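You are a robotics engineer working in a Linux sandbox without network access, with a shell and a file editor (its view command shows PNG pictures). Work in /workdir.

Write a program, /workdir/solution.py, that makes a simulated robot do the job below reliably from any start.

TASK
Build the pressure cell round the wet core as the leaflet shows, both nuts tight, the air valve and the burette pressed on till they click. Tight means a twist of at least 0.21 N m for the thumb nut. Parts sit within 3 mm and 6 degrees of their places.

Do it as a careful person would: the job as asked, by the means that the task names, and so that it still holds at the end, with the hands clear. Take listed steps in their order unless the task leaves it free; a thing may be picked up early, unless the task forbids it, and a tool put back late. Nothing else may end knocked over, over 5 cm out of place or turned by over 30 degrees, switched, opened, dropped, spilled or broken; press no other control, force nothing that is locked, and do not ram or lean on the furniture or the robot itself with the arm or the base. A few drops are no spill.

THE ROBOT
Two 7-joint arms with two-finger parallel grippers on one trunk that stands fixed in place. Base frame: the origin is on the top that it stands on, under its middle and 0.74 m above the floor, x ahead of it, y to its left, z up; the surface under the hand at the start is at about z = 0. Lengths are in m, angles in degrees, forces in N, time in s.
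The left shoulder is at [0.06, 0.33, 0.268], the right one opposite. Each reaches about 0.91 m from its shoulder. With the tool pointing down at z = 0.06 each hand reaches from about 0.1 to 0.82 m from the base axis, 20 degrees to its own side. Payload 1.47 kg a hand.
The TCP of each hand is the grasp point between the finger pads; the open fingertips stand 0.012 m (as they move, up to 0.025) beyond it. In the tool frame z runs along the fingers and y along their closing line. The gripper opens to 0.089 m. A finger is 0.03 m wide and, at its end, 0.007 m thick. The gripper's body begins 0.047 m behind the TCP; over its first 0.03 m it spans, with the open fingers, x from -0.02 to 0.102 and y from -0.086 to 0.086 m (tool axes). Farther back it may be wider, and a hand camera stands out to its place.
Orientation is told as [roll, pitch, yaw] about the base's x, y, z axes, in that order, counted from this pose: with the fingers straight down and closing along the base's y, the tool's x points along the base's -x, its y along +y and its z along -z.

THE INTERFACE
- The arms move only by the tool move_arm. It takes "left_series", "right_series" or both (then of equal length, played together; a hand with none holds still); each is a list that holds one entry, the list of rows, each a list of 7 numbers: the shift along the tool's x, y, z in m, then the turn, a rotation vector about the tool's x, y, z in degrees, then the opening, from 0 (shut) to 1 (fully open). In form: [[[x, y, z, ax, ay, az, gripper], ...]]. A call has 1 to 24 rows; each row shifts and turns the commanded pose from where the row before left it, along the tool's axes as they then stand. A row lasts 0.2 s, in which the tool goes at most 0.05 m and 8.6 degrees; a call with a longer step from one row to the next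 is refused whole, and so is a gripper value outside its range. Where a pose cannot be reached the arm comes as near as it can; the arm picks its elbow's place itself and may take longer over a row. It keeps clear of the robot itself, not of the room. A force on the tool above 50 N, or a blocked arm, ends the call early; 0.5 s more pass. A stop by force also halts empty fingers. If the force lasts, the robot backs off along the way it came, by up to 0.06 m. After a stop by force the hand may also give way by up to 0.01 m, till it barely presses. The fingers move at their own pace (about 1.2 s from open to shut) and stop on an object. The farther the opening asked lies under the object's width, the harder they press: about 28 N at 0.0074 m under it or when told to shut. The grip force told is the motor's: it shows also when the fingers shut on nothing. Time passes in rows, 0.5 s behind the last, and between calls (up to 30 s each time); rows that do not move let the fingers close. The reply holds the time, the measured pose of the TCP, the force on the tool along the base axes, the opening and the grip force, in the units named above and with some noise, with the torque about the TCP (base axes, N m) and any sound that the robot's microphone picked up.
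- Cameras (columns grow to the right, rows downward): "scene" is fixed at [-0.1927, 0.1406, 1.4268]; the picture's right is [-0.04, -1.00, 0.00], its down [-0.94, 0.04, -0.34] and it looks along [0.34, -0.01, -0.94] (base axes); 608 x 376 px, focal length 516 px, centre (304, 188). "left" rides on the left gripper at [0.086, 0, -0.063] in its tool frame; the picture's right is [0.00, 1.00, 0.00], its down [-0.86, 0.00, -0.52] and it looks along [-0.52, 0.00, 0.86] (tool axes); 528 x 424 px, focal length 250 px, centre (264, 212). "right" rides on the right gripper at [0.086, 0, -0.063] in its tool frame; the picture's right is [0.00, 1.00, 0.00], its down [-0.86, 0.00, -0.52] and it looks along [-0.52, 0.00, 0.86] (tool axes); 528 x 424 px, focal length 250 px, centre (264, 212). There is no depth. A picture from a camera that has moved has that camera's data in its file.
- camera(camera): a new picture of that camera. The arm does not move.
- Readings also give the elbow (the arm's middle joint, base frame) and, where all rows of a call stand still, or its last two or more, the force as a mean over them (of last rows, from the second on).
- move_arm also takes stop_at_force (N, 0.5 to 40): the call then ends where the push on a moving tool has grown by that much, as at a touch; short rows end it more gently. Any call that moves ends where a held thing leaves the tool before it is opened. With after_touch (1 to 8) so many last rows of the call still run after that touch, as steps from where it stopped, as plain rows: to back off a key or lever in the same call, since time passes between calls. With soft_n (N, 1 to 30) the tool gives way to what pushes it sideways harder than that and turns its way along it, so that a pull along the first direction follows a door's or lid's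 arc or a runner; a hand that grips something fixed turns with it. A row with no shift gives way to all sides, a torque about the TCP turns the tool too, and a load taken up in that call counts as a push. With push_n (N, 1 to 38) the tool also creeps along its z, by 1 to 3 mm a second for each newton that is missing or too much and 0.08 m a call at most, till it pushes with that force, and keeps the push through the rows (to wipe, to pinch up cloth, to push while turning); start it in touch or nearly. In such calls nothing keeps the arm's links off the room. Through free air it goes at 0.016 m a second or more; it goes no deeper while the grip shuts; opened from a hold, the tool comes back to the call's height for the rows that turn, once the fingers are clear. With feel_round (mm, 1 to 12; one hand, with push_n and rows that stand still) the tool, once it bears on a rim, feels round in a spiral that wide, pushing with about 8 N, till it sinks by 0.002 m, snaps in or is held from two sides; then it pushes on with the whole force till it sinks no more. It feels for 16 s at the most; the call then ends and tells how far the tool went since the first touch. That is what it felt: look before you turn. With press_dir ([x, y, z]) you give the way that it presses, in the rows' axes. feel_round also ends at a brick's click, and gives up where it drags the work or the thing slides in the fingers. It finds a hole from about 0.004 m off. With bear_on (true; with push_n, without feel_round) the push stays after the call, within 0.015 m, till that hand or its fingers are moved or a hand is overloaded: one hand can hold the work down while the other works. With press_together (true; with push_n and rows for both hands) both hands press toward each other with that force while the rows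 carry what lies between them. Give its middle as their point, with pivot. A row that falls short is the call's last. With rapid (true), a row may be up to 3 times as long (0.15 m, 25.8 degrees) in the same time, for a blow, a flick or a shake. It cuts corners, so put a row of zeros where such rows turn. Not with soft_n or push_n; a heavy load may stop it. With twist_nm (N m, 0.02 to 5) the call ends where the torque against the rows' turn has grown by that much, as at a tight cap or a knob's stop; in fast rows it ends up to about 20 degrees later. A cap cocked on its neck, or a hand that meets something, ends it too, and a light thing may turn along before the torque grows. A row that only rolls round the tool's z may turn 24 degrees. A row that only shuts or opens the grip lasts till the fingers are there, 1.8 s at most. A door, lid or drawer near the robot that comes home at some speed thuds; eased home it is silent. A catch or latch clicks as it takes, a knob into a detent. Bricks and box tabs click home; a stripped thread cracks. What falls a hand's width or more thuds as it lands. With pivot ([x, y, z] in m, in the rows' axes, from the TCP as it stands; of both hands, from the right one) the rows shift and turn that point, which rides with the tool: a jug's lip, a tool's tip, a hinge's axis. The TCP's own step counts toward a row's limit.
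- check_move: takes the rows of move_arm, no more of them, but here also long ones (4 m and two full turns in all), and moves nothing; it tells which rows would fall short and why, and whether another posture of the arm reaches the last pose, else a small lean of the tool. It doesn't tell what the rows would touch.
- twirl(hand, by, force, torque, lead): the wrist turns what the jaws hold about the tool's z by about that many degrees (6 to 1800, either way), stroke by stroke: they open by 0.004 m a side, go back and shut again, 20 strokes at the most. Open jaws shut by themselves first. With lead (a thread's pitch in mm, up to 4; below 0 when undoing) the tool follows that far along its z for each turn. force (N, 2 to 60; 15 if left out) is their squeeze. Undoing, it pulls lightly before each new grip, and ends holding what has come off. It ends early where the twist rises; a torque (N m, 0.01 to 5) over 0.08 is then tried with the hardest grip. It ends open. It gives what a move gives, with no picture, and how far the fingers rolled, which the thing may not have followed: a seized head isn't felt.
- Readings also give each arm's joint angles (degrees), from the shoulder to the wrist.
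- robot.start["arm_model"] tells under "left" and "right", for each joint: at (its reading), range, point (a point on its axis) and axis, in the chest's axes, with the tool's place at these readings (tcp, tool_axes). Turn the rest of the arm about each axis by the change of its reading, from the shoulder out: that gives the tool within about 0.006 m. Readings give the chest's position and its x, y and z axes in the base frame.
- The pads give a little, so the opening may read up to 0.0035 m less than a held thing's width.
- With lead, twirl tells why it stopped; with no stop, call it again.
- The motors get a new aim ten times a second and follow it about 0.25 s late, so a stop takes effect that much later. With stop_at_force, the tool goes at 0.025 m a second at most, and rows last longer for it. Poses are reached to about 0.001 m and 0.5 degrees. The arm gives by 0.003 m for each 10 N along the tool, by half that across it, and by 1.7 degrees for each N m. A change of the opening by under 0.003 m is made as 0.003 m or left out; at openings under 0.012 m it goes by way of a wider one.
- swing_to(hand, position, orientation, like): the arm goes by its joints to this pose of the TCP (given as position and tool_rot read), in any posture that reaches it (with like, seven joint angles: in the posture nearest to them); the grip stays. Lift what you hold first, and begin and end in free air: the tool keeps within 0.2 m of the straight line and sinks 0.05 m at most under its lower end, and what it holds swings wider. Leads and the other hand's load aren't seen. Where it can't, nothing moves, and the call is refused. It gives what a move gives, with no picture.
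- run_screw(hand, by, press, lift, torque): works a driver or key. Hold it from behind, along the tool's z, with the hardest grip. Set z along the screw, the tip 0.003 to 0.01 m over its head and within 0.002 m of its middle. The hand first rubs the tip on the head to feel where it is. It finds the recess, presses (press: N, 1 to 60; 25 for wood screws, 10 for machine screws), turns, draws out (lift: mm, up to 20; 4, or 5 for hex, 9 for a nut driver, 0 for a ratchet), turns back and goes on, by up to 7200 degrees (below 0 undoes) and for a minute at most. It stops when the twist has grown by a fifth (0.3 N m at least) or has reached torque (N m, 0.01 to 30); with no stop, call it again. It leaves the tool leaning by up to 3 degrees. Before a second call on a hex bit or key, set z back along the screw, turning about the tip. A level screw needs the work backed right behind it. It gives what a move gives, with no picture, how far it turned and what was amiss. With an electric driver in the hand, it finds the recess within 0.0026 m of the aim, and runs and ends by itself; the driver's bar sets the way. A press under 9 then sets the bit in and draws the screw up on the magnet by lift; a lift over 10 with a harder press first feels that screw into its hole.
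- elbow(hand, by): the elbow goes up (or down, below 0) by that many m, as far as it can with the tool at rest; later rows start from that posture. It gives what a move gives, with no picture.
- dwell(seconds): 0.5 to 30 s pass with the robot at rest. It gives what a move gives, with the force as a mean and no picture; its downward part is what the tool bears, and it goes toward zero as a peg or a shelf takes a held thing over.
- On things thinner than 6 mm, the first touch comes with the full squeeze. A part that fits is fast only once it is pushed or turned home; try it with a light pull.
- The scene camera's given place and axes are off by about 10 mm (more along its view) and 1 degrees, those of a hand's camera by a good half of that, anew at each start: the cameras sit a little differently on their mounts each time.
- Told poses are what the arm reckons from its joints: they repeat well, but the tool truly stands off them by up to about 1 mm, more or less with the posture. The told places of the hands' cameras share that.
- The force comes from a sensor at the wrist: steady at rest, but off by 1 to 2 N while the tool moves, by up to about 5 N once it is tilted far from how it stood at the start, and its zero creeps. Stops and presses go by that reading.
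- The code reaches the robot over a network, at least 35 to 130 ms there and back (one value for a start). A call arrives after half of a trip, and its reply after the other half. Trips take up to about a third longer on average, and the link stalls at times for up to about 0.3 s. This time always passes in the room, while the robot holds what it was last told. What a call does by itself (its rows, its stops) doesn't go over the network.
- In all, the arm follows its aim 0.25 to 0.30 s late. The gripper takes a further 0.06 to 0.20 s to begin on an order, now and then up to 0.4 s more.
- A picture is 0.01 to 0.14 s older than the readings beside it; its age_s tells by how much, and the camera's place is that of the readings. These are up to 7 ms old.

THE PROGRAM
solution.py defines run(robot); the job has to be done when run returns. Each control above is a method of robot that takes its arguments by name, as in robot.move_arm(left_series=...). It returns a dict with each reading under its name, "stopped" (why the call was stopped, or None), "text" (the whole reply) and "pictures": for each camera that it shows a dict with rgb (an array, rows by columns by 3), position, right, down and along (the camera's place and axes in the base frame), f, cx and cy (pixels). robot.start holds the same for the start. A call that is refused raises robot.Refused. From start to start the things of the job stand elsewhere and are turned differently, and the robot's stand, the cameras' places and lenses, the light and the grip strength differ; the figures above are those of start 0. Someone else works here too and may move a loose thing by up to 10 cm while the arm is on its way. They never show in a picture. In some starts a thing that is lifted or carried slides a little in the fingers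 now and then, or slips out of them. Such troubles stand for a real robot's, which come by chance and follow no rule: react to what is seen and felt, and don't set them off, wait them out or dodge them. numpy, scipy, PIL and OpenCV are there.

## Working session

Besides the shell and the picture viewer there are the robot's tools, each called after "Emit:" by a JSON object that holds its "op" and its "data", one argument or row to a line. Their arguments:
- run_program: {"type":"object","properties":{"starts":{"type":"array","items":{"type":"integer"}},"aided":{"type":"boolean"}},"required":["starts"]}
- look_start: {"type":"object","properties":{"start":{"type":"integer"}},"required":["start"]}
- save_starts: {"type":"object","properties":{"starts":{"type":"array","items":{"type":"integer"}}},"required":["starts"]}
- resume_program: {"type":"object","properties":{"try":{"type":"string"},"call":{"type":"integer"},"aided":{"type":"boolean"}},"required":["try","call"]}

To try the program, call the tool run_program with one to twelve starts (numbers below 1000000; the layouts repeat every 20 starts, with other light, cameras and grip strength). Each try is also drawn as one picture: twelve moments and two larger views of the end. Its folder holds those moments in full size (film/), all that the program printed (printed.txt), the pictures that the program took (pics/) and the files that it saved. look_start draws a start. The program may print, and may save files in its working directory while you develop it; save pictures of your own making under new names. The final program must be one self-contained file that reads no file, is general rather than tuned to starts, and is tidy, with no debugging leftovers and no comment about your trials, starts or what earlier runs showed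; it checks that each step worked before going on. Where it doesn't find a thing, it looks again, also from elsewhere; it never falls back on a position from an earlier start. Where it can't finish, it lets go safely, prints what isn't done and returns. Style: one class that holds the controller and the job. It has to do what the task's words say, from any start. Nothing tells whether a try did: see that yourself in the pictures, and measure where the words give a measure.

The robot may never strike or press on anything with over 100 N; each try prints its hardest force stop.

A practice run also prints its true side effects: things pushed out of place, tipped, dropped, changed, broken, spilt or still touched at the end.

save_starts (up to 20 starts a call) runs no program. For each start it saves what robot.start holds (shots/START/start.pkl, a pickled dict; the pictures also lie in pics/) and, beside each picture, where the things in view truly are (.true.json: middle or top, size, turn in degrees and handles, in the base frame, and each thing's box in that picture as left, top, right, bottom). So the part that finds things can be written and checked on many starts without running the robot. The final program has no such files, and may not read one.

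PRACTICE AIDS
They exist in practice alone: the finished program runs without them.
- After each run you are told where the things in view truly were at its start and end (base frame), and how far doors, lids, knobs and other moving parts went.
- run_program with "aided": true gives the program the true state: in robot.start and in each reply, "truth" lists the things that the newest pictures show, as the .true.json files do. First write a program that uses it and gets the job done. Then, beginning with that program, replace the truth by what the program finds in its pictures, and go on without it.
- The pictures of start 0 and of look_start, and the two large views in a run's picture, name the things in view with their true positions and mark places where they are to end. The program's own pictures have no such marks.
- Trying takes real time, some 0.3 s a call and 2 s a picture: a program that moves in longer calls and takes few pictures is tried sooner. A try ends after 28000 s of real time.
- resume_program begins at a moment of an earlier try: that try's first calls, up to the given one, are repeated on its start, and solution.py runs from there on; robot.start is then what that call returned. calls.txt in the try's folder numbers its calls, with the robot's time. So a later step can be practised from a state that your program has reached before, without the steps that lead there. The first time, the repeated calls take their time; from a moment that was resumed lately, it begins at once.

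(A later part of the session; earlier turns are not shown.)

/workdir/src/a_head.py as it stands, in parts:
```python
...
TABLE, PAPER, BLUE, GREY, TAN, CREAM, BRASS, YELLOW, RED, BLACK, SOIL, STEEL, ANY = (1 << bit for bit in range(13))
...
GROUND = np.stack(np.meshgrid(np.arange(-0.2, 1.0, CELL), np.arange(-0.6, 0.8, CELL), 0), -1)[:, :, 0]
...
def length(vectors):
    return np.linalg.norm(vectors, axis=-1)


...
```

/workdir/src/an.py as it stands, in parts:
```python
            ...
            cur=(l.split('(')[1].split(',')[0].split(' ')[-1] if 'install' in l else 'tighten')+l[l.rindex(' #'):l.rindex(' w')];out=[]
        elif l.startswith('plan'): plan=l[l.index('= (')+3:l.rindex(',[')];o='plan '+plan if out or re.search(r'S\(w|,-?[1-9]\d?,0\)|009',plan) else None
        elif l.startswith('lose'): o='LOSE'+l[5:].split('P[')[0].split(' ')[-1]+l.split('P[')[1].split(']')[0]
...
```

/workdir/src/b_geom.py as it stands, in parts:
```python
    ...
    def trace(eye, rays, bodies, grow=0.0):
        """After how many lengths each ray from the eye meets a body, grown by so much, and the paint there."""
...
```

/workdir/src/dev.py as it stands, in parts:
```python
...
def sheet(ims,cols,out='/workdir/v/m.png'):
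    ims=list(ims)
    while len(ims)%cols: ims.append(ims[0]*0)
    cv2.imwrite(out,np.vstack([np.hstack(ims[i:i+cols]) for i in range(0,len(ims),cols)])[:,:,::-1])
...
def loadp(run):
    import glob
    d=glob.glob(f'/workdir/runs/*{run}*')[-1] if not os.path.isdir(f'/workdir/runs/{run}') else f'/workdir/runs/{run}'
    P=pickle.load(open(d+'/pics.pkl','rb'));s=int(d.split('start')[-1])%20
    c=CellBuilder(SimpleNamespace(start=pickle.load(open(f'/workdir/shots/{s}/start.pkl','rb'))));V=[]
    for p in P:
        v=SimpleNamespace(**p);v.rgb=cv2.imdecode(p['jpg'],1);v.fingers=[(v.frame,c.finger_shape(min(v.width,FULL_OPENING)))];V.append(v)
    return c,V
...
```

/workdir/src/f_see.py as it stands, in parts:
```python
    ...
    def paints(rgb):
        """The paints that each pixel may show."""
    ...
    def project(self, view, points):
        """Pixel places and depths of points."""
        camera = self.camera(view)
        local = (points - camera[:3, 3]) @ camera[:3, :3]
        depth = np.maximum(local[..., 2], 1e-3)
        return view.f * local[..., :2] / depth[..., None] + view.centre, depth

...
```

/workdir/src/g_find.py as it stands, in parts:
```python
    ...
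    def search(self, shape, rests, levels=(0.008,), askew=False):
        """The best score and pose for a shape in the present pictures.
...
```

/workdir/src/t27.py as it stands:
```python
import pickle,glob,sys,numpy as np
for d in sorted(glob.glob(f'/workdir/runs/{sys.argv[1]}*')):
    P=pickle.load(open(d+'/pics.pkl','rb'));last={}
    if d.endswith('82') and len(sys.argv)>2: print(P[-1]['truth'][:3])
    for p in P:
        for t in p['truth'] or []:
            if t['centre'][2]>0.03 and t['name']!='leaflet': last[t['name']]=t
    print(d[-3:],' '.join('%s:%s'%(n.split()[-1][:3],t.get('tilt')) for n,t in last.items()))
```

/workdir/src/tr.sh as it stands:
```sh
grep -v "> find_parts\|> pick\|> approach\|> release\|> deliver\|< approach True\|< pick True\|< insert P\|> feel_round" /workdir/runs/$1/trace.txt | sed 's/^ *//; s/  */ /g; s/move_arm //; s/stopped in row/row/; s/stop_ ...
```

Emit:
{"op": "run_program", "data": {
  "starts": [122,125,127,130,131,132,133,134,136,137,138,139],
  "aided": true
}}

```text
start 122: the program ran to its end; ended at 865 s after 394 calls; force stops 0; side effects: none; picture: runs/025_start122/film.png
truly, at the start (base frame, m): porous disc middle [0.301, 0.246, 0.006], turned 24.0 degrees; seal sleeve middle [0.597, 0.45, 0.008], turned 9.0 degrees; wet core middle [0.471, 0.091, 0.025], turned -107.0 degrees; seal collar middle [0.758, 0.221, 0.007], turned -161.0 degrees; cell head middle [0.403, 0.43, 0.018], turned -47.0 degrees; spacer middle [0.345, 0.013, 0.005], turned -178.0 degrees; spacer middle [0.117, 0.187, 0.005], turned 153.0 degrees; air valve middle [0.578, 0.203, 0.011], turned 104.0 degrees; burette middle [0.186, -0.015, 0.064], turned 168.0 degrees; thumb nut middle [0.395, 0.323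, 0.008], turned 140.0 degrees; thumb nut middle [0.262, 0.095, 0.008], turned 126.0 degrees; leaflet middle [0.557, -0.091, 0.133], turned -139.0 degrees
truly, at the end (base frame, m): seal sleeve middle [0.414, 0.181, 0.042], turned -50.0 degrees; wet core middle [0.415, 0.181, 0.066], turned -93.0 degrees; seal collar middle [0.415, 0.181, 0.089], turned 109.0 degrees; cell head middle [0.414, 0.18, 0.113], turned -135.0 degrees; spacer middle [0.447, 0.213, 0.112], turned -73.0 degrees; air valve middle [0.414, 0.18, 0.144], turned -29.0 degrees; burette middle [0.339, 0.106, 0.092], turned -147.0 degrees; thumb nut middle [0.38, 0.147, 0.125], turned -124.0 degrees; thumb nut middle [0.447, 0.214, 0.125], turned -55.0 degrees
END cpu=41 wall=1886

start 125: the program ran to its end; ended at 59 s after 30 calls; force stops 0; side effects: none; picture: runs/025_start125/film.png
truly, at the start (base frame, m): porous disc middle [0.371, -0.009, 0.006], turned 172.0 degrees; seal sleeve middle [0.452, 0.37, 0.008], turned -153.0 degrees; wet core middle [0.491, 0.144, 0.025], turned -4.0 degrees; seal collar middle [0.555, 0.258, 0.007], turned 9.0 degrees; cell head middle [0.348, 0.304, 0.018], turned 148.0 degrees; spacer middle [0.158, -0.205, 0.005], turned -20.0 degrees; spacer middle [0.142, 0.062, 0.005], turned -15.0 degrees; air valve middle [0.116, 0.212, 0.011], turned -23.0 degrees; burette middle [0.127, -0.045, 0.064], turned 154.0 degrees; thumb nut middle [0.07, -0.108, 0.008], turned -174.0 degrees; thumb nut middle [0.053, -0.181, 0.008], turned 138.0 degrees; leaflet middle [0.625, -0.035, 0.133], turned -133.0 degrees
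truly, at the end (base frame, m): porous disc middle [0.371, -0.009, 0.006], turned 172.0 degrees; seal sleeve middle [0.452, 0.37, 0.008], turned -153.0 degrees; wet core middle [0.491, 0.144, 0.025], turned -4.0 degrees; seal collar middle [0.555, 0.258, 0.007], turned 9.0 degrees; cell head middle [0.348, 0.304, 0.018], turned 148.0 degrees; spacer middle [0.158, -0.205, 0.005], turned -20.0 degrees; spacer middle [0.142, 0.062, 0.005], turned -15.0 degrees; air valve middle [0.116, 0.212, 0.011], turned -23.0 degrees; burette middle [0.127, -0.045, 0.064], turned 154.0 degrees; thumb nut middle [0.07, -0.108, 0.008], turned -174.0 degrees; thumb nut middle [0.053, -0.181, 0.008], turned 138.0 degrees
Stopped: the leaflet was not found. Not done: find the base, fit the porous disc, fit the seal sleeve, fit the wet core, fit the seal collar, fit the cell head, fit the spacer, fit the spacer, fit the thumb nut, fit the thumb nut, tighten the thumb nuts, fit the air valve, fit the burette.
END cpu=4 wall=110

start 127: the program ran to its end; ended at 838 s after 384 calls; force stops 0; side effects: none; picture: runs/025_start127/film.png
truly, at the start (base frame, m): porous disc middle [0.353, 0.245, 0.006], turned -78.0 degrees; seal sleeve middle [0.673, 0.246, 0.008], turned 13.0 degrees; wet core middle [0.58, 0.566, 0.025], turned 79.0 degrees; seal collar middle [0.523, 0.132, 0.007], turned -9.0 degrees; cell head middle [0.476, 0.362, 0.018], turned -99.0 degrees; spacer middle [0.382, -0.068, 0.005], turned 154.0 degrees; spacer middle [0.108, 0.109, 0.005], turned -25.0 degrees; air valve middle [0.349, -0.018, 0.011], turned 36.0 degrees; burette middle [0.198, -0.001, 0.064], turned 127.0 degrees; thumb nut middle [0.275, 0.155, 0.008], turned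 81.0 degrees; thumb nut middle [0.269, -0.183, 0.008], turned -17.0 degrees; leaflet middle [0.564, -0.085, 0.133], turned -133.0 degrees
truly, at the end (base frame, m): seal sleeve middle [0.414, 0.181, 0.042], turned -47.0 degrees; wet core middle [0.414, 0.18, 0.066], turned 49.0 degrees; seal collar middle [0.414, 0.18, 0.089], turned -26.0 degrees; cell head middle [0.414, 0.18, 0.113], turned -135.0 degrees; spacer middle [0.38, 0.146, 0.112], turned -176.0 degrees; spacer middle [0.447, 0.213, 0.112], turned 50.0 degrees; air valve middle [0.414, 0.18, 0.144], turned 41.0 degrees; burette middle [0.339, 0.106, 0.092], turned 112.0 degrees; thumb nut middle [0.38, 0.147, 0.125], turned 165.0 degrees; thumb nut middle [0.447, 0.214, 0.125], turned 166.0 degrees
END cpu=41 wall=1799

start 130: the program ran to its end; ended at 861 s after 422 calls; force stops 0; side effects: none; picture: runs/025_start130/film.png
truly, at the start (base frame, m): porous disc middle [0.461, 0.341, 0.006], turned 85.0 degrees; seal sleeve middle [0.62, 0.184, 0.008], turned 127.0 degrees; wet core middle [0.793, 0.35, 0.025], turned 179.0 degrees; seal collar middle [0.714, 0.147, 0.007], turned -121.0 degrees; cell head middle [0.325, 0.231, 0.018], turned -120.0 degrees; spacer middle [0.216, 0.179, 0.005], turned -36.0 degrees; spacer middle [0.396, 0.057, 0.005], turned 74.0 degrees; air valve middle [0.476, 0.047, 0.011], turned -102.0 degrees; burette middle [0.253, 0.072, 0.064], turned 117.0 degrees; thumb nut middle [0.507, 0.099, 0.008], turned 156.0 degrees; thumb nut middle [0.262, -0.032, 0.008], turned -2.0 degrees; leaflet middle [0.517, -0.127, 0.133], turned -134.0 degrees
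truly, at the end (base frame, m): seal sleeve middle [0.414, 0.181, 0.042], turned 81.0 degrees; wet core middle [0.415, 0.181, 0.066], turned -166.0 degrees; seal collar middle [0.415, 0.181, 0.089], turned 164.0 degrees; cell head middle [0.414, 0.18, 0.114], turned -135.0 degrees; spacer middle [0.447, 0.214, 0.113], turned 22.0 degrees; spacer middle [0.38, 0.147, 0.113], turned 157.0 degrees; air valve middle [0.414, 0.18, 0.144], turned -45.0 degrees; burette middle [0.339, 0.106, 0.092], turned 177.0 degrees; thumb nut middle [0.38, 0.147, 0.126], turned 89.0 degrees; thumb nut middle [0.447, 0.214, 0.126], turned -107.0 degrees
END cpu=43 wall=2022

start 131: the program ran to its end; ended at 890 s after 404 calls; force stops 0; side effects: none; picture: runs/025_start131/film.png
truly, at the start (base frame, m): porous disc middle [0.514, 0.337, 0.006], turned 112.0 degrees; seal sleeve middle [0.39, 0.35, 0.008], turned 40.0 degrees; wet core middle [0.651, 0.344, 0.025], turned 43.0 degrees; seal collar middle [0.486, 0.098, 0.007], turned -70.0 degrees; cell head middle [0.36, -0.024, 0.018], turned -28.0 degrees; spacer middle [0.251, 0.236, 0.005], turned -173.0 degrees; spacer middle [0.239, -0.063, 0.005], turned -33.0 degrees; air valve middle [0.299, -0.12, 0.011], turned 145.0 degrees; burette middle [0.202, -0.014, 0.064], turned 133.0 degrees; thumb nut middle [0.269, 0.11, 0.008], turned -65.0 degrees; thumb nut middle [0.108, 0.114, 0.008], turned 19.0 degrees; leaflet middle [0.645, -0.014, 0.133], turned -140.0 degrees
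truly, at the end (base frame, m): seal sleeve middle [0.414, 0.18, 0.042], turned 24.0 degrees; wet core middle [0.414, 0.181, 0.066], turned 28.0 degrees; seal collar middle [0.414, 0.18, 0.089], turned -74.0 degrees; cell head middle [0.414, 0.18, 0.113], turned 45.0 degrees; spacer middle [0.381, 0.147, 0.112], turned -54.0 degrees; air valve middle [0.414, 0.18, 0.144], turned -45.0 degrees; burette middle [0.339, 0.106, 0.092], turned 178.0 degrees; thumb nut middle [0.38, 0.147, 0.125], turned 47.0 degrees; thumb nut middle [0.447, 0.214, 0.125], turned 165.0 degrees
END cpu=43 wall=1923

start 132: the program ran to its end; ended at 848 s after 399 calls; force stops 0; side effects: none; picture: runs/025_start132/film.png
truly, at the start (base frame, m): porous disc middle [0.6, 0.433, 0.006], turned 139.0 degrees; seal sleeve middle [0.67, 0.239, 0.008], turned -166.0 degrees; wet core middle [0.443, 0.056, 0.025], turned 11.0 degrees; seal collar middle [0.533, 0.137, 0.007], turned 24.0 degrees; cell head middle [0.41, 0.357, 0.018], turned -94.0 degrees; spacer middle [0.248, 0.048, 0.005], turned 32.0 degrees; spacer middle [0.303, 0.157, 0.005], turned 146.0 degrees; air valve middle [0.184, -0.116, 0.011], turned -172.0 degrees; burette middle [0.264, -0.014, 0.064], turned 170.0 degrees; thumb nut middle [0.338, 0.196, 0.008], turned -31.0 degrees; thumb nut middle [0.313, -0.038, 0.008], turned 41.0 degrees; leaflet middle [0.531, -0.122, 0.133], turned -129.0 degrees
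truly, at the end (base frame, m): seal sleeve middle [0.414, 0.18, 0.042], turned 133.0 degrees; wet core middle [0.415, 0.18, 0.066], turned 11.0 degrees; seal collar middle [0.415, 0.181, 0.089], turned 8.0 degrees; cell head middle [0.414, 0.18, 0.113], turned -135.0 degrees; air valve middle [0.415, 0.18, 0.145], turned 78.0 degrees; burette middle [0.339, 0.106, 0.092], turned 155.0 degrees; thumb nut middle [0.447, 0.214, 0.125], turned 119.0 degrees; thumb nut middle [0.38, 0.147, 0.125], turned 139.0 degrees
END cpu=46 wall=1832

start 133: the program ran to its end; ended at 950 s after 485 calls; force stops 0; side effects: none; picture: runs/025_start133/film.png
truly, at the start (base frame, m): porous disc middle [0.468, 0.408, 0.006], turned -99.0 degrees; seal sleeve middle [0.451, 0.102, 0.008], turned -93.0 degrees; wet core middle [0.39, 0.518, 0.025], turned -165.0 degrees; seal collar middle [0.613, 0.408, 0.007], turned -109.0 degrees; cell head middle [0.239, 0.185, 0.018], turned 55.0 degrees; spacer middle [0.361, -0.008, 0.005], turned 110.0 degrees; air valve middle [0.368, -0.127, 0.011], turned -155.0 degrees; burette middle [0.125, -0.024, 0.064], turned 130.0 degrees; thumb nut middle [0.209, 0.06, 0.008], turned 12.0 degrees; thumb nut middle [0.276, -0.065, 0.008], turned -96.0 degrees; leaflet middle [0.621, 0.013, 0.133], turned -141.0 degrees
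truly, at the end (base frame, m): seal sleeve middle [0.414, 0.18, 0.042], turned -49.0 degrees; wet core middle [0.414, 0.18, 0.066], turned 150.0 degrees; seal collar middle [0.414, 0.18, 0.089], turned -167.0 degrees; cell head middle [0.414, 0.179, 0.113], turned 45.0 degrees; air valve middle [0.415, 0.18, 0.144], turned 45.0 degrees; burette middle [0.339, 0.106, 0.092], turned 176.0 degrees; thumb nut middle [0.38, 0.147, 0.125], turned 135.0 degrees; thumb nut middle [0.447, 0.214, 0.125], turned 22.0 degrees
END cpu=43 wall=2040

start 134: the program ran to its end; ended at 904 s after 433 calls; force stops 0; side effects: none; picture: runs/025_start134/film.png
truly, at the start (base frame, m): porous disc middle [0.33, -0.069, 0.006], turned -124.0 degrees; seal sleeve middle [0.232, 0.312, 0.008], turned -79.0 degrees; wet core middle [0.313, 0.448, 0.025], turned 39.0 degrees; seal collar middle [0.171, 0.193, 0.007], turned 41.0 degrees; cell head middle [0.117, -0.039, 0.018], turned 73.0 degrees; spacer middle [0.04, -0.153, 0.005], turned -127.0 degrees; spacer middle [0.283, 0.148, 0.005], turned 161.0 degrees; air valve middle [0.012, -0.208, 0.011], turned 89.0 degrees; burette middle [0.259, -0.203, 0.064], turned -163.0 degrees; thumb nut middle [0.285, -0.268, 0.008], turned -89.0 degrees; thumb nut middle [0.351, -0.179, 0.008], turned -64.0 degrees; leaflet middle [0.503, 0.019, 0.133], turned -95.0 degrees
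truly, at the end (base frame, m): seal sleeve middle [0.215, 0.07, 0.042], turned -67.0 degrees; wet core middle [0.215, 0.07, 0.066], turned -65.0 degrees; seal collar middle [0.216, 0.069, 0.089], turned 23.0 degrees; cell head middle [0.216, 0.07, 0.113], turned -90.0 degrees; spacer middle [0.215, 0.116, 0.112], turned 37.0 degrees; spacer middle [0.215, 0.023, 0.112], turned -109.0 degrees; air valve middle [0.216, 0.07, 0.144], turned 7.0 degrees; burette middle [0.215, -0.035, 0.092], turned 152.0 degrees; thumb nut middle [0.215, 0.117, 0.125], turned 42.0 degrees; thumb nut middle [0.215, 0.023, 0.125], turned 50.0 degrees
END cpu=45 wall=1963

start 136: the program ran to its end; ended at 898 s after 462 calls; force stops 0; side effects: none; picture: runs/025_start136/film.png
truly, at the start (base frame, m): seal sleeve middle [0.351, 0.389, 0.008], turned 86.0 degrees; wet core middle [0.315, 0.232, 0.025], turned 152.0 degrees; seal collar middle [0.112, 0.231, 0.007], turned 66.0 degrees; cell head middle [0.091, 0.087, 0.018], turned -82.0 degrees; spacer middle [0.02, 0.208, 0.005], turned -63.0 degrees; spacer middle [0.365, 0.086, 0.005], turned -95.0 degrees; air valve middle [0.277, 0.109, 0.011], turned 7.0 degrees; burette middle [0.234, -0.173, 0.064], turned 155.0 degrees; thumb nut middle [0.312, -0.002, 0.008], turned 169.0 degrees; thumb nut middle [0.091, -0.007, 0.008], turned 99.0 degrees; leaflet middle [0.521, 0.003, 0.133], turned -87.0 degrees
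truly, at the end (base frame, m): seal sleeve middle [0.215, 0.12, 0.042], turned -5.0 degrees; wet core middle [0.215, 0.12, 0.066], turned 129.0 degrees; seal collar middle [0.216, 0.12, 0.089], turned 88.0 degrees; cell head middle [0.215, 0.12, 0.114], turned -90.0 degrees; air valve middle [0.215, 0.12, 0.144], turned 2.0 degrees; burette middle [0.215, 0.015, 0.092], turned -144.0 degrees; thumb nut middle [0.215, 0.073, 0.126], turned 92.0 degrees; thumb nut middle [0.215, 0.167, 0.126], turned 87.0 degrees
END cpu=50 wall=1976

start 137: the program ran to its end; ended at 917 s after 441 calls; force stops 0; side effects: none; picture: runs/025_start137/film.png
truly, at the start (base frame, m): porous disc middle [0.246, 0.392, 0.006], turned 81.0 degrees; seal sleeve middle [0.559, 0.309, 0.008], turned -36.0 degrees; wet core middle [0.31, 0.463, 0.025], turned -43.0 degrees; seal collar middle [0.22, 0.194, 0.007], turned -94.0 degrees; cell head middle [0.002, 0.197, 0.018], turned -103.0 degrees; spacer middle [0.329, -0.218, 0.005], turned -8.0 degrees; spacer middle [0.218, -0.03, 0.005], turned 45.0 degrees; air valve middle [0.275, -0.051, 0.011], turned 109.0 degrees; burette middle [0.061, -0.052, 0.064], turned 134.0 degrees; thumb nut middle [0.113, 0.129, 0.008], turned 60.0 degrees; thumb nut middle [0.186, -0.276, 0.008], turned 51.0 degrees; leaflet middle [0.525, -0.07, 0.133], turned -135.0 degrees
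truly, at the end (base frame, m): seal sleeve middle [0.272, 0.11, 0.042], turned -67.0 degrees; wet core middle [0.272, 0.11, 0.066], turned -119.0 degrees; seal collar middle [0.272, 0.11, 0.089], turned -118.0 degrees; cell head middle [0.273, 0.109, 0.113], turned -135.0 degrees; spacer middle [0.239, 0.076, 0.112], turned 163.0 degrees; air valve middle [0.273, 0.11, 0.144], turned -130.0 degrees; burette middle [0.198, 0.035, 0.092], turned 104.0 degrees; thumb nut middle [0.239, 0.076, 0.125], turned 149.0 degrees; thumb nut middle [0.305, 0.143, 0.125], turned -170.0 degrees
END cpu=45 wall=2010

start 138: the program ran to its end; ended at 1182 s after 613 calls; force stops 1, the hardest at 50 N; side effects: none; picture: runs/025_start138/film.png
truly, at the start (base frame, m): porous disc middle [0.388, 0.414, 0.006], turned -11.0 degrees; seal sleeve middle [0.604, 0.294, 0.008], turned 143.0 degrees; wet core middle [0.28, 0.385, 0.025], turned -45.0 degrees; seal collar middle [0.516, 0.244, 0.007], turned -106.0 degrees; cell head middle [0.22, 0.27, 0.018], turned 61.0 degrees; spacer middle [0.075, -0.017, 0.005], turned -75.0 degrees; spacer middle [0.193, 0.01, 0.005], turned 119.0 degrees; air valve middle [0.431, 0.179, 0.011], turned -148.0 degrees; burette middle [0.247, -0.016, 0.064], turned 169.0 degrees; thumb nut middle [0.269, -0.213, 0.008], turned -180.0 degrees; thumb nut middle [0.156, 0.074, 0.008], turned -95.0 degrees; leaflet middle [0.527, -0.03, 0.133], turned -143.0 degrees
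truly, at the end (base frame, m): seal sleeve middle [0.343, 0.181, 0.042], turned 71.0 degrees; wet core middle [0.344, 0.181, 0.066], turned -105.0 degrees; seal collar middle [0.343, 0.181, 0.089], turned -114.0 degrees; cell head middle [0.344, 0.18, 0.113], turned 45.0 degrees; spacer middle [0.376, 0.214, 0.112], turned 133.0 degrees; air valve middle [0.343, 0.18, 0.144], turned -26.0 degrees; burette middle [0.504, 0.159, 0.012], turned -70.0 degrees; thumb nut middle [0.376, 0.214, 0.125], turned 30.0 degrees; thumb nut middle [0.31, 0.147, 0.125], turned -5.0 degrees
Stopped: the burette was not found. Not done: fit the burette.
END cpu=58 wall=2549

start 139: the program ran to its end; ended at 817 s after 378 calls; force stops 0; side effects: none; picture: runs/025_start139/film.png
truly, at the start (base frame, m): porous disc middle [0.382, 0.28, 0.006], turned 59.0 degrees; seal sleeve middle [0.534, 0.428, 0.008], turned 107.0 degrees; wet core middle [0.512, 0.317, 0.025], turned -3.0 degrees; seal collar middle [0.646, 0.367, 0.007], turned -105.0 degrees; cell head middle [0.365, 0.428, 0.018], turned -78.0 degrees; spacer middle [0.318, 0.209, 0.005], turned -132.0 degrees; spacer middle [0.181, -0.147, 0.005], turned -167.0 degrees; air valve middle [0.408, 0.037, 0.011], turned -164.0 degrees; burette middle [0.164, -0.013, 0.064], turned 161.0 degrees; thumb nut middle [0.147, 0.052, 0.008], turned 156.0 degrees; thumb nut middle [0.431, 0.102, 0.008], turned 107.0 degrees; leaflet middle [0.61, -0.026, 0.133], turned -133.0 degrees
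truly, at the end (base frame, m): seal sleeve middle [0.414, 0.18, 0.042], turned 47.0 degrees; wet core middle [0.415, 0.18, 0.066], turned -34.0 degrees; seal collar middle [0.414, 0.18, 0.089], turned -91.0 degrees; cell head middle [0.414, 0.18, 0.113], turned -135.0 degrees; air valve middle [0.414, 0.179, 0.144], turned 47.0 degrees; burette middle [0.339, 0.106, 0.092], turned -169.0 degrees; thumb nut middle [0.447, 0.214, 0.125], turned -24.0 degrees; thumb nut middle [0.38, 0.147, 0.125], turned -134.0 degrees
END cpu=42 wall=1818
```

```bash
cd /workdir/src; cat > t29.py <<'EOF'
import sys,glob,re,numpy as np
R={}
for d in sorted(glob.glob(f'/workdir/runs/{sys.argv[1]}*')):
    L=[re.sub(' +',' ',l.strip()) for l in open(d+'/trace.txt')];cur=None
    for l in L:
        if l.startswith('> insert'): cur=[0,None,''];R.setdefault(l.split(',')[1],[]).append(cur);cur.append(d.split('start')[1])
        elif cur is None: continue
        elif l.startswith('settle'): cur[0]+=1
        elif l.startswith('proud'): cur[1]=l.split()[1]
        elif l.startswith('#') and 'snap' in l: cur[2]+='*'+l.split("': ")[1].split('}')[0]
        elif l.startswith(('> release','> install','> tighten')): cur=None
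for n,a in R.items(): print(n.split()[-1],' '.join(f"{x[3]}:{x[0]}({x[1]}){x[2]}" if x[0]>4 else f"{x[0]}({x[1]}){x[2]}" for x in a))
EOF
python t29.py 025; python t27.py 025; python t30.py 025 2>&1 | tail -5; sh tr.sh 025_start125 120 | head -20
```

```text
disc 1(-1.2) 1(0.7) 130:6(1.5) 1(-1.6) 1(-1.0) 1(-0.9) 1(0.2) 1(-0.9) 1(-0.6) 1(-0.9) 1(-1.1)
sleeve 1(-1.3) 1(-0.5) 1(-0.7) 2(0.1) 1(-0.8) 1(-1.1) 1(-0.0) 1(0.2) 1(-0.6) 1(-1.2) 1(-0.8)
core 4(-0.7) 3(-0.2) 1(-0.4) 1(-0.5) 1(0.2) 1(-0.4) 1(0.2) 1(-0.1) 1(-0.4) 3(-0.5) 1(-0.8)
collar 3(0.3) 1(0.4) 1(0.4) 1(0.2) 1(0.2) 1(-0.4) 2(0.2) 3(-0.1) 1(0.9) 1(0.0) 1(0.4)
head 1(-0.0) 1(0.3) 1(-0.7) 1(-0.6) 1(-0.0) 1(-0.6) 1(-0.1) 1(0.3) 1(-0.1) 1(0.6) 1(0.1)
spacer 1(-1.1) 1(0.4) 1(-0.1) 1(-0.9) 1(-0.3) 1(-0.8) 131:6(-0.5) 1(0.7) 1(-0.3) 1(-0.5) 1(-0.6) 2(-0.1) 134:7(-0.4) 1(-0.1) 1(-0.6) 1(1.1) 1(-0.2) 1(0.6) 1(0.9) 1(0.5) 1(-0.6) 1(-0.9)
nut 1(-0.6) 1(-0.3) 1(-0.0) 1(-0.2) 1(1.5) 1(0.4) 1(-0.5) 1(-0.3) 1(0.4) 1(0.5) 1(-0.8) 1(-0.3) 1(-0.2) 1(-0.3) 1(-0.7) 1(0.7) 1(0.4) 1(0.7) 1(0.6) 1(-0.7) 1(0.5) 1(0.2)
valve 1(4.8)*20 1(5.3)*20 130:6(6.7)*20 1(6.7)*20 2(5.6)*20 1(6.3)*20 1(5.8)*20 2(6.0)*14 1(5.9)*20 4(6.8)*20 1(5.1)*20
burette 1(0.8)*20 1(1.2)*20 1(1.1)*14 1(1.2)*14 1(1.3)*20 133:22(0.7)*14 1(0.8)*14 1(1.2)*20 1(0.9)*14 138:30(-49.6)*10 1(4.6)*14
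122 bur:0 dis:0 sle:0 cor:0 col:0 hea:0 spa:0 nut:0 val:0
125 bur:0
127 bur:0 dis:0 sle:0 cor:0 col:0 hea:0 spa:0 nut:0 val:0
130 bur:0 dis:0 sle:0 cor:0 col:0 hea:0 spa:0 nut:0 val:0
131 bur:0 dis:0 sle:0 cor:0 col:0 hea:0 spa:0 nut:0 val:0
132 bur:0 dis:0 sle:0 cor:0 col:0 hea:0 spa:0 nut:0 val:2
133 bur:0 dis:0 sle:0 cor:0 col:0 hea:0 spa:0 nut:0 val:3
134 bur:0 dis:0 sle:0 cor:0 col:0 hea:0 spa:0 nut:0 val:2
136 bur:0 dis:0 sle:0 cor:0 col:0 hea:0 spa:0 nut:0 val:0
137 bur:0 dis:0 sle:0 cor:0 col:0 hea:0 spa:0 nut:0 val:1
138 bur:55 dis:0 sle:0 cor:0 col:0 hea:0 spa:0 nut:0 val:1
139 bur:0 dis:0 sle:0 cor:0 col:0 hea:0 spa:0 nut:0 val:1
Traceback (most recent call last):
  File "/workdir/src/t30.py", line 5, in <module>
    P=pickle.load(open(d+'/pics.pkl','rb'));B=P[-1]['base'];b0=TB[length(TB-B[:2,3]).argmin()];out=['base%s'%((B[:2,3]-b0)*1e3).round(1)];done=set()
                                                                            ~^^^^^^
TypeError: 'NoneType' object is not subscriptable
> learn_room () t=0 #0 w=0
search [] 7 (0.06415,P[ 0.5426 -0.2319 0. ]/62) 
search [] 13 (0.1099,P[ 0.4946 -0.2437 0. ]/62) 
> stand_back () t=55 #29 w=105
```

```bash
cd /workdir/src; sed -i "s/elif l.startswith('sits') and 'False' in l: o=.*/elif l.startswith('measure') and L[i-1].startswith('match') and float(l.split()[-1])<0.4 or l.startswith('match') and float(l.split()[1])<0.35: o='WEAK'+l[:5]+l.split()[-1][:4]/; s/if l.startswith('plan'): plan/XX/" an.py; sed -i "s/elif l.startswith('plan'): plan=/elif l.startswith('plan') and l.endswith('None'): o='NOPLAN'\n        elif l.startswith('plan'): plan=/" an.py; W=330 python an.py 025 | grep -v "| snap[0-9]*$" | grep -v "^  tighten.*T ; [0-9]*T$" | grep -v "valve#[0-9]* | plan [a-z]*,S([0-9]*,[0-9]*,0) ; snap[0-9]*$"
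```

```text
  File "/workdir/src/an.py", line 10
    elif l.startswith('lose'): o='LOSE'+l[5:].split('P[')[0].split(' ')[-1]+l.split('P[')[1].split(']')[0]
    ^^^^
SyntaxError: invalid syntax
```

```bash
cd /workdir/src; cat > an.py <<'EOF'
import sys,glob,re,os,numpy as np
def flush(cur,out):
    s=' ; '.join(out)
    if out and not re.fullmatch(r'(plan \w+,S\(\d+,\d+,0\) ; )?snap\d+|(\d+T? ?;? ?)+',s): print(' ',cur,'|',s[:int(os.environ.get('W',400))])
for d in sorted(sum([glob.glob(f'/workdir/runs/{a}*') for a in sys.argv[1:]],[])):
    print('==',d.split('/')[-1]);cur='';out=[];L=[re.sub(' +',' ',l.strip()) for l in open(d+'/trace.txt')]
    for i,l in enumerate(L):
        o=None
        if l.startswith(('> install','> tighten')):
            flush(cur,out);cur=(l.split('(')[1].split(',')[0].split(' ')[-1] if 'install' in l else 'tighten')+l[l.rindex(' #'):l.rindex(' w')];out=[]
        elif l.startswith('plan') and l.endswith('None'): o='NOPLAN'
        elif l.startswith('plan'): plan=l[l.index('= (')+3:l.rindex(',[')];o='plan '+plan if out or re.search(r'S\(w|,-?[1-9]\d?,0\)',plan) else None
        elif l.startswith('lose'): o='LOSE'+l[5:].split('P[')[0].split(' ')[-1]+l.split('P[')[1].split(']')[0]
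        elif l.startswith(('FAILED','REFUSED','CHECK','Traceback')): o=l[:15] if l[0]=='F' else l[:18] if l[0]=='R' else l[:110]
        elif l.startswith('< pick False'): o='nopick'
        elif l.startswith('load'):
            v=np.array(l.split('[')[1].split(']')[0].split(),float);t=np.array(l.split('[')[2].split(']')[0].split(),float)
            if abs(v).max()>1.2 or abs(t).max()>1.5: o=f'slid{l.split()[1][4:]}{v.round(1).tolist()}/{t[1]}'
        elif l.startswith('measure') and L[i-1].startswith('match') and float(l.split()[-1])<0.4 or l.startswith('match') and float(l.split()[1])<0.35: o='WEAK'+l[:5]+l.split()[-1][:4]
        elif l.startswith('search') and cur and out: o='s'+l.split("'")[1].split()[-1][:3]+l.split('(')[1][:4]
        elif 'heard' in l: o=l[l.index("'heard'")+9:].split("'")[1]+(l.split("stop_at_force': ")[1].split('}')[0] if 'stop_at_force' in l else '')
        elif l.startswith('< twirl'): o=l[9:].split(',')[0].split('.')[0]+('' if 'None' in l else 'T' if 'rose' in l else 'H' if 'too hard' in l else l[12:90])
        elif "'stop_at_force': 8" in l and 'stopped' in l: o='TOUCH'+l.split()[0]
        elif l.startswith('#') and 'stop_at_force' not in l and 'twirl' not in l and "'stopped'" in l: o='STOP'+l.split()[0]+l[l.index("'stopped'")+10:][:50]
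        if o: out.append(o)
    flush(cur,out)
EOF
W=330 python an.py 025; python - <<'EOF'
from dev import *
c,V=loadp('025_start125')
ims=[]
for v in V[:6]:
    p=c.paints(v.rgb);m=np.zeros_like(v.rgb);m[p&PAPER>0]=255;m[p==TABLE]=(0,160,0)
    ims.append(np.vstack([v.rgb,m])[::2,::2])
sheet(ims,6)
EOF
```

```text
== 025_start122
  spacer #206 | plan left,S(105,-30,0)
  tighten #277 | 1900 ; 1900 ; 240 ; 240 ; 240 ; 179H ; 40T ; 16T
== 025_start125
== 025_start127
== 025_start130
  disc #40 | slid21[-0.2, 0.0, -1.0]/1.8
  sleeve #90 | WEAKmatch0.32
  core #114 | plan left,S(180,15,0)
== 025_start131
  spacer #213 | plan right,S(180,-30,0)
  tighten #287 | 1900 ; 1900 ; 240 ; 240 ; 240 ; 200H ; 43T ; 43T
== 025_start132
  head #135 | LOSEhead,0.4102 0.3573 0.  ; nopick ; shea0.48 ; plan left,S(225,0,0)
  spacer #164 | plan left,S(135,-15,0)
  spacer #186 | plan left,S(240,-15,0)
  nut #210 | plan left,S(195,-30,0)
  nut #234 | plan right,S(315,-15,0)
  valve #322 | plan left,S(180,40,0) ; plan left,S(0,25,0) ; snap20
== 025_start133
  spacer #182 | plan left,S(105,-15,0)
== 025_start134
  disc #39 | slid21[0.4, 0.0, -1.4]/1.9
  sleeve #63 | plan right,S(w0.007,low0.002,105,-15,0) ; slid28[-0.2, -0.4, -3.3]/-0.3 ; plan right,S(105,0,0)
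  core #105 | slid40[0.1, 0.1, -1.3]/-0.1
  spacer #186 | plan right,S(210,-15,0)
  spacer #238 | plan right,S(315,-15,0)
  nut #289 | plan right,S(150,-15,0)
  valve #375 | plan right,S(180,-25,0) ; snap20
== 025_start136
  disc #39 | plan left,S(w0.053,low0.002,270,-15,0) ; plan left,S(270,0,0)
  core #108 | LOSEcore,0.3147 0.2325 0.  ; nopick ; scor0.56 ; plan left,S(120,0,0)
  collar #137 | plan left,S(w0.013,low0.002,90,-30,0) ; plan left,S(105,0,0) ; TOUCH#163 ; nopick ; plan left,S(60,0,0) ; LOSEcollar,0.3384 0.234 0.  ; nopick ; scol0.50 ; plan left,S(60,0,0)
  head #204 | slid65[0.6, 0.1, -0.0]/0.0
  spacer #252 | plan left,S(60,-30,0)
  nut #300 | plan left,S(165,-30,0)
  valve #384 | plan left,S(w0.022,low0.002,180,40,0) ; plan left,S(0,45,0) ; snap14
== 025_start137
  disc #39 | plan left,S(w0.053,low0.002,180,-15,0) ; slid21[-0.3, 0.0, -1.2]/1.1 ; plan left,S(165,0,0)
  head #157 | plan left,S(60,-30,0)
  spacer #210 | plan right,S(75,-30,0) ; slid68[0.7, 0.2, 0.0]/-2.7
  nut #236 | plan right,S(120,-15,0)
  nut #260 | plan left,S(210,-30,0)
  valve #348 | plan left,S(0,25,0) ; REFUSED swing_to { ; REFUSED swing_to { ; REFUSED swing_to { ; FAILED travel ( ; REFUSED swing_to { ; REFUSED swing_to { ; REFUSED swing_to { ; FAILED travel ( ; REFUSED swing_to { ; REFUSED swing_to { ; REFUSED swing_to { ; FAILED travel ( ; REFUSED swing_to { ; REFUSED swing_to { ; REFUSED swing_to { ; FA
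  burette #396 | plan right,S(120,-15,0) ; snap14
== 025_start138
  sleeve #63 | WEAKmatch0.33
  head #142 | plan right,S(180,-15,0)
  spacer #169 | plan right,S(285,-30,0) ; LOSE(spacer,0.1922 0.0089 0.  ; nopick ; sspa0.22 ; sspa0.43 ; plan right,S(300,-30,0)
  spacer #204 | plan right,S(165,-30,0)
  valve #339 | plan right,S(w0.045,low0.0085,90,40,0) ; plan right,S(0,25,0) ; snap20
  burette #401 | slid106[4.4, -0.1, -0.2]/2.7 ; slid107[-0.0, -0.0, 1.7]/-0.9 ; slid108[4.1, -0.1, -0.0]/2.8 ; snap10 ; pop ; slid109[-2.8, -0.1, -0.1]/-1.6 ; plan left,S(195,0,0) ; LOSE(burette,0.508 0.172 0.  ; nopick ; sbur0.04 ; sbur0.04 ; sbur0.03 ; sbur0.03 ; sbur0.02 ; sbur0.02 ; sbur0.01 ; sbur0.01 ; sbur0.01 ; sbur0.05 ; sbur0.05 ; sbur
== 025_start139
  head #134 | LOSEhead,0.3654 0.4277 0.  ; nopick ; shea0.60 ; plan left,S(330,0,0)
  nut #214 | plan left,S(135,-15,0)
  tighten #260 | 1900 ; 1900 ; 240 ; 240 ; 240 ; 200H ; 43T ; 21T
  burette #350 | slid99[3.2, 0.0, 2.0]/2.5 ; snap14
```

View /workdir/v/m.png

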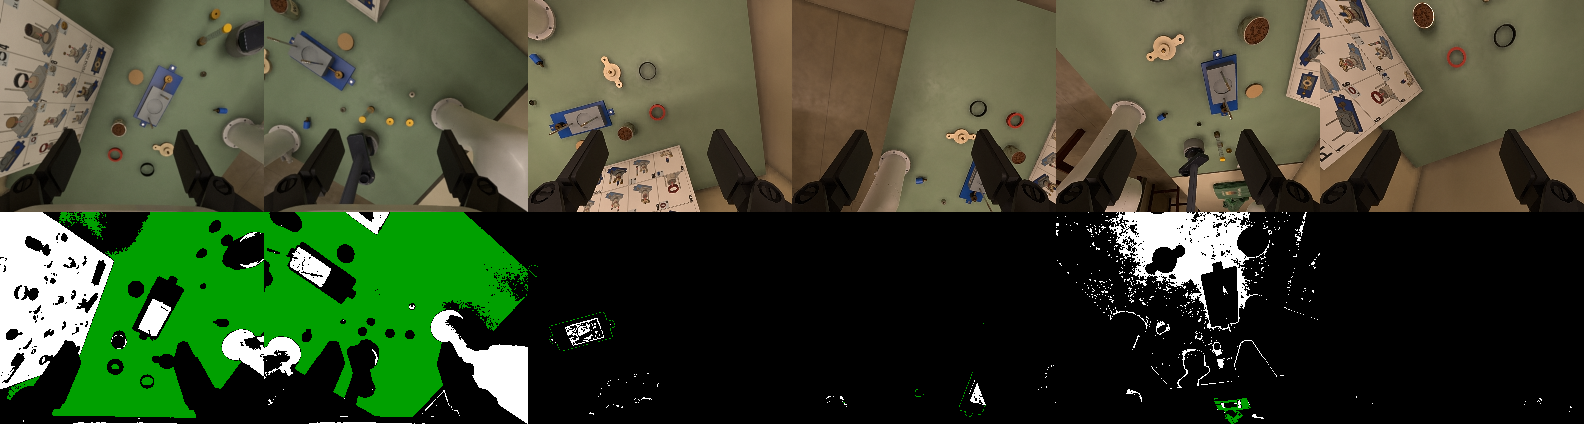

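```bash
cd /workdir/src; cat > t33.py <<'EOF'
from dev import *
import glob
G=GROUND[(GROUND[...,0]>0.12)&(GROUND[...,0]<0.5)&(GROUND[...,1]>0)&(GROUND[...,1]<0.45)][None]
for d in sorted(glob.glob('/workdir/runs/025*'))+sorted(glob.glob('/workdir/runs/024*'))[:6]:
    c,V=loadp(d.split('/')[-1]);R={'left':[],'right':[]}
    for v in V[:19]+V[19::4]:
        c.arms[v.name].mount=v.mount
        px,dp=c.project(v,G);px=px[0][(dp[0]>0.02)&(px[0]>0).all(1)&(px[0]<[527,300]).all(1)].astype(int)
        if len(px)<1500: continue
        logs=np.log(cv2.GaussianBlur(v.rgb.astype(np.float32),(0,0),0.7)+6)[px[:,1],px[:,0]];h=logs[:,::2]-logs[:,1:2]
        u=np.median(h,0)
        for s in(.08,.04): u=np.median(h[length(h-u)<s],0) if (length(h-u)<s).any() else u
        R[v.name].append(u)
    print(d[-3:],*[f"{n[0]} {np.median(a,0).round(2)} {np.percentile(a,10,0).round(2)}..{np.percentile(a,90,0).round(2)}" for n,a in R.items()])
EOF
python t33.py
```

```text
122 l [-0.09 -0.29] [-0.09 -0.3 ]..[-0.08 -0.29] r [-0.11 -0.27] [-0.11 -0.27]..[-0.1  -0.26]
125 l [ 0.02 -0.29] [ 0.02 -0.3 ]..[ 0.03 -0.29] r [-0.07 -0.26] [-0.07 -0.27]..[-0.06 -0.26]
127 l [-0.07 -0.31] [-0.07 -0.32]..[-0.07 -0.31] r [-0.09 -0.31] [-0.09 -0.32]..[-0.09 -0.3 ]
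130 l [-0.06 -0.31] [-0.06 -0.32]..[-0.06 -0.3 ] r [-0.08 -0.33] [-0.08 -0.34]..[-0.08 -0.32]
131 l [-0.08 -0.3 ] [-0.09 -0.3 ]..[-0.08 -0.3 ] r [-0.08 -0.32] [-0.09 -0.33]..[-0.08 -0.31]
132 l [-0.14 -0.28] [-0.14 -0.29]..[-0.13 -0.27] r [-0.11 -0.29] [-0.11 -0.3 ]..[-0.11 -0.28]
133 l [-0.12 -0.31] [-0.12 -0.31]..[-0.11 -0.3 ] r [-0.13 -0.31] [-0.13 -0.31]..[-0.12 -0.3 ]
134 l [-0.06 -0.31] [-0.07 -0.31]..[-0.06 -0.29] r [-0.06 -0.36] [-0.07 -0.37]..[-0.05 -0.35]
136 l [-0.08 -0.36] [-0.08 -0.37]..[-0.07 -0.35] r [-0.09 -0.34] [-0.1  -0.35]..[-0.09 -0.33]
137 l [-0.13 -0.28] [-0.13 -0.29]..[-0.13 -0.28] r [-0.13 -0.29] [-0.13 -0.29]..[-0.13 -0.28]
138 l [-0.05 -0.33] [-0.05 -0.33]..[-0.05 -0.32] r [-0.01 -0.35] [-0.02 -0.36]..[-0.01 -0.34]
139 l [-0.15 -0.27] [-0.15 -0.28]..[-0.14 -0.27] r [-0.07 -0.3 ] [-0.07 -0.3 ]..[-0.07 -0.29]
104 l [-0.07 -0.29] [-0.08 -0.3 ]..[-0.07 -0.29] r [-0.09 -0.25] [-0.09 -0.25]..[-0.09 -0.25]
105 l [-0.11 -0.27] [-0.12 -0.27]..[-0.11 -0.26] r [-0.1  -0.27] [-0.1  -0.28]..[-0.1  -0.26]
108 l [-0.13 -0.24] [-0.14 -0.25]..[-0.13 -0.24] r [-0.13 -0.25] [-0.13 -0.26]..[-0.12 -0.24]
109 l [-0.01 -0.34] [-0.01 -0.34]..[-0.   -0.33] r [-0.08 -0.3 ] [-0.08 -0.31]..[-0.07 -0.3 ]
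112 l [-0.09 -0.28] [-0.09 -0.29]..[-0.08 -0.27] r [-0.1 -0.3] [-0.11 -0.31]..[-0.1 -0.3]
114 l [ 0.   -0.36] [-0.   -0.36]..[ 0.01 -0.34] r [-0.09 -0.32] [-0.09 -0.33]..[-0.08 -0.31]
```

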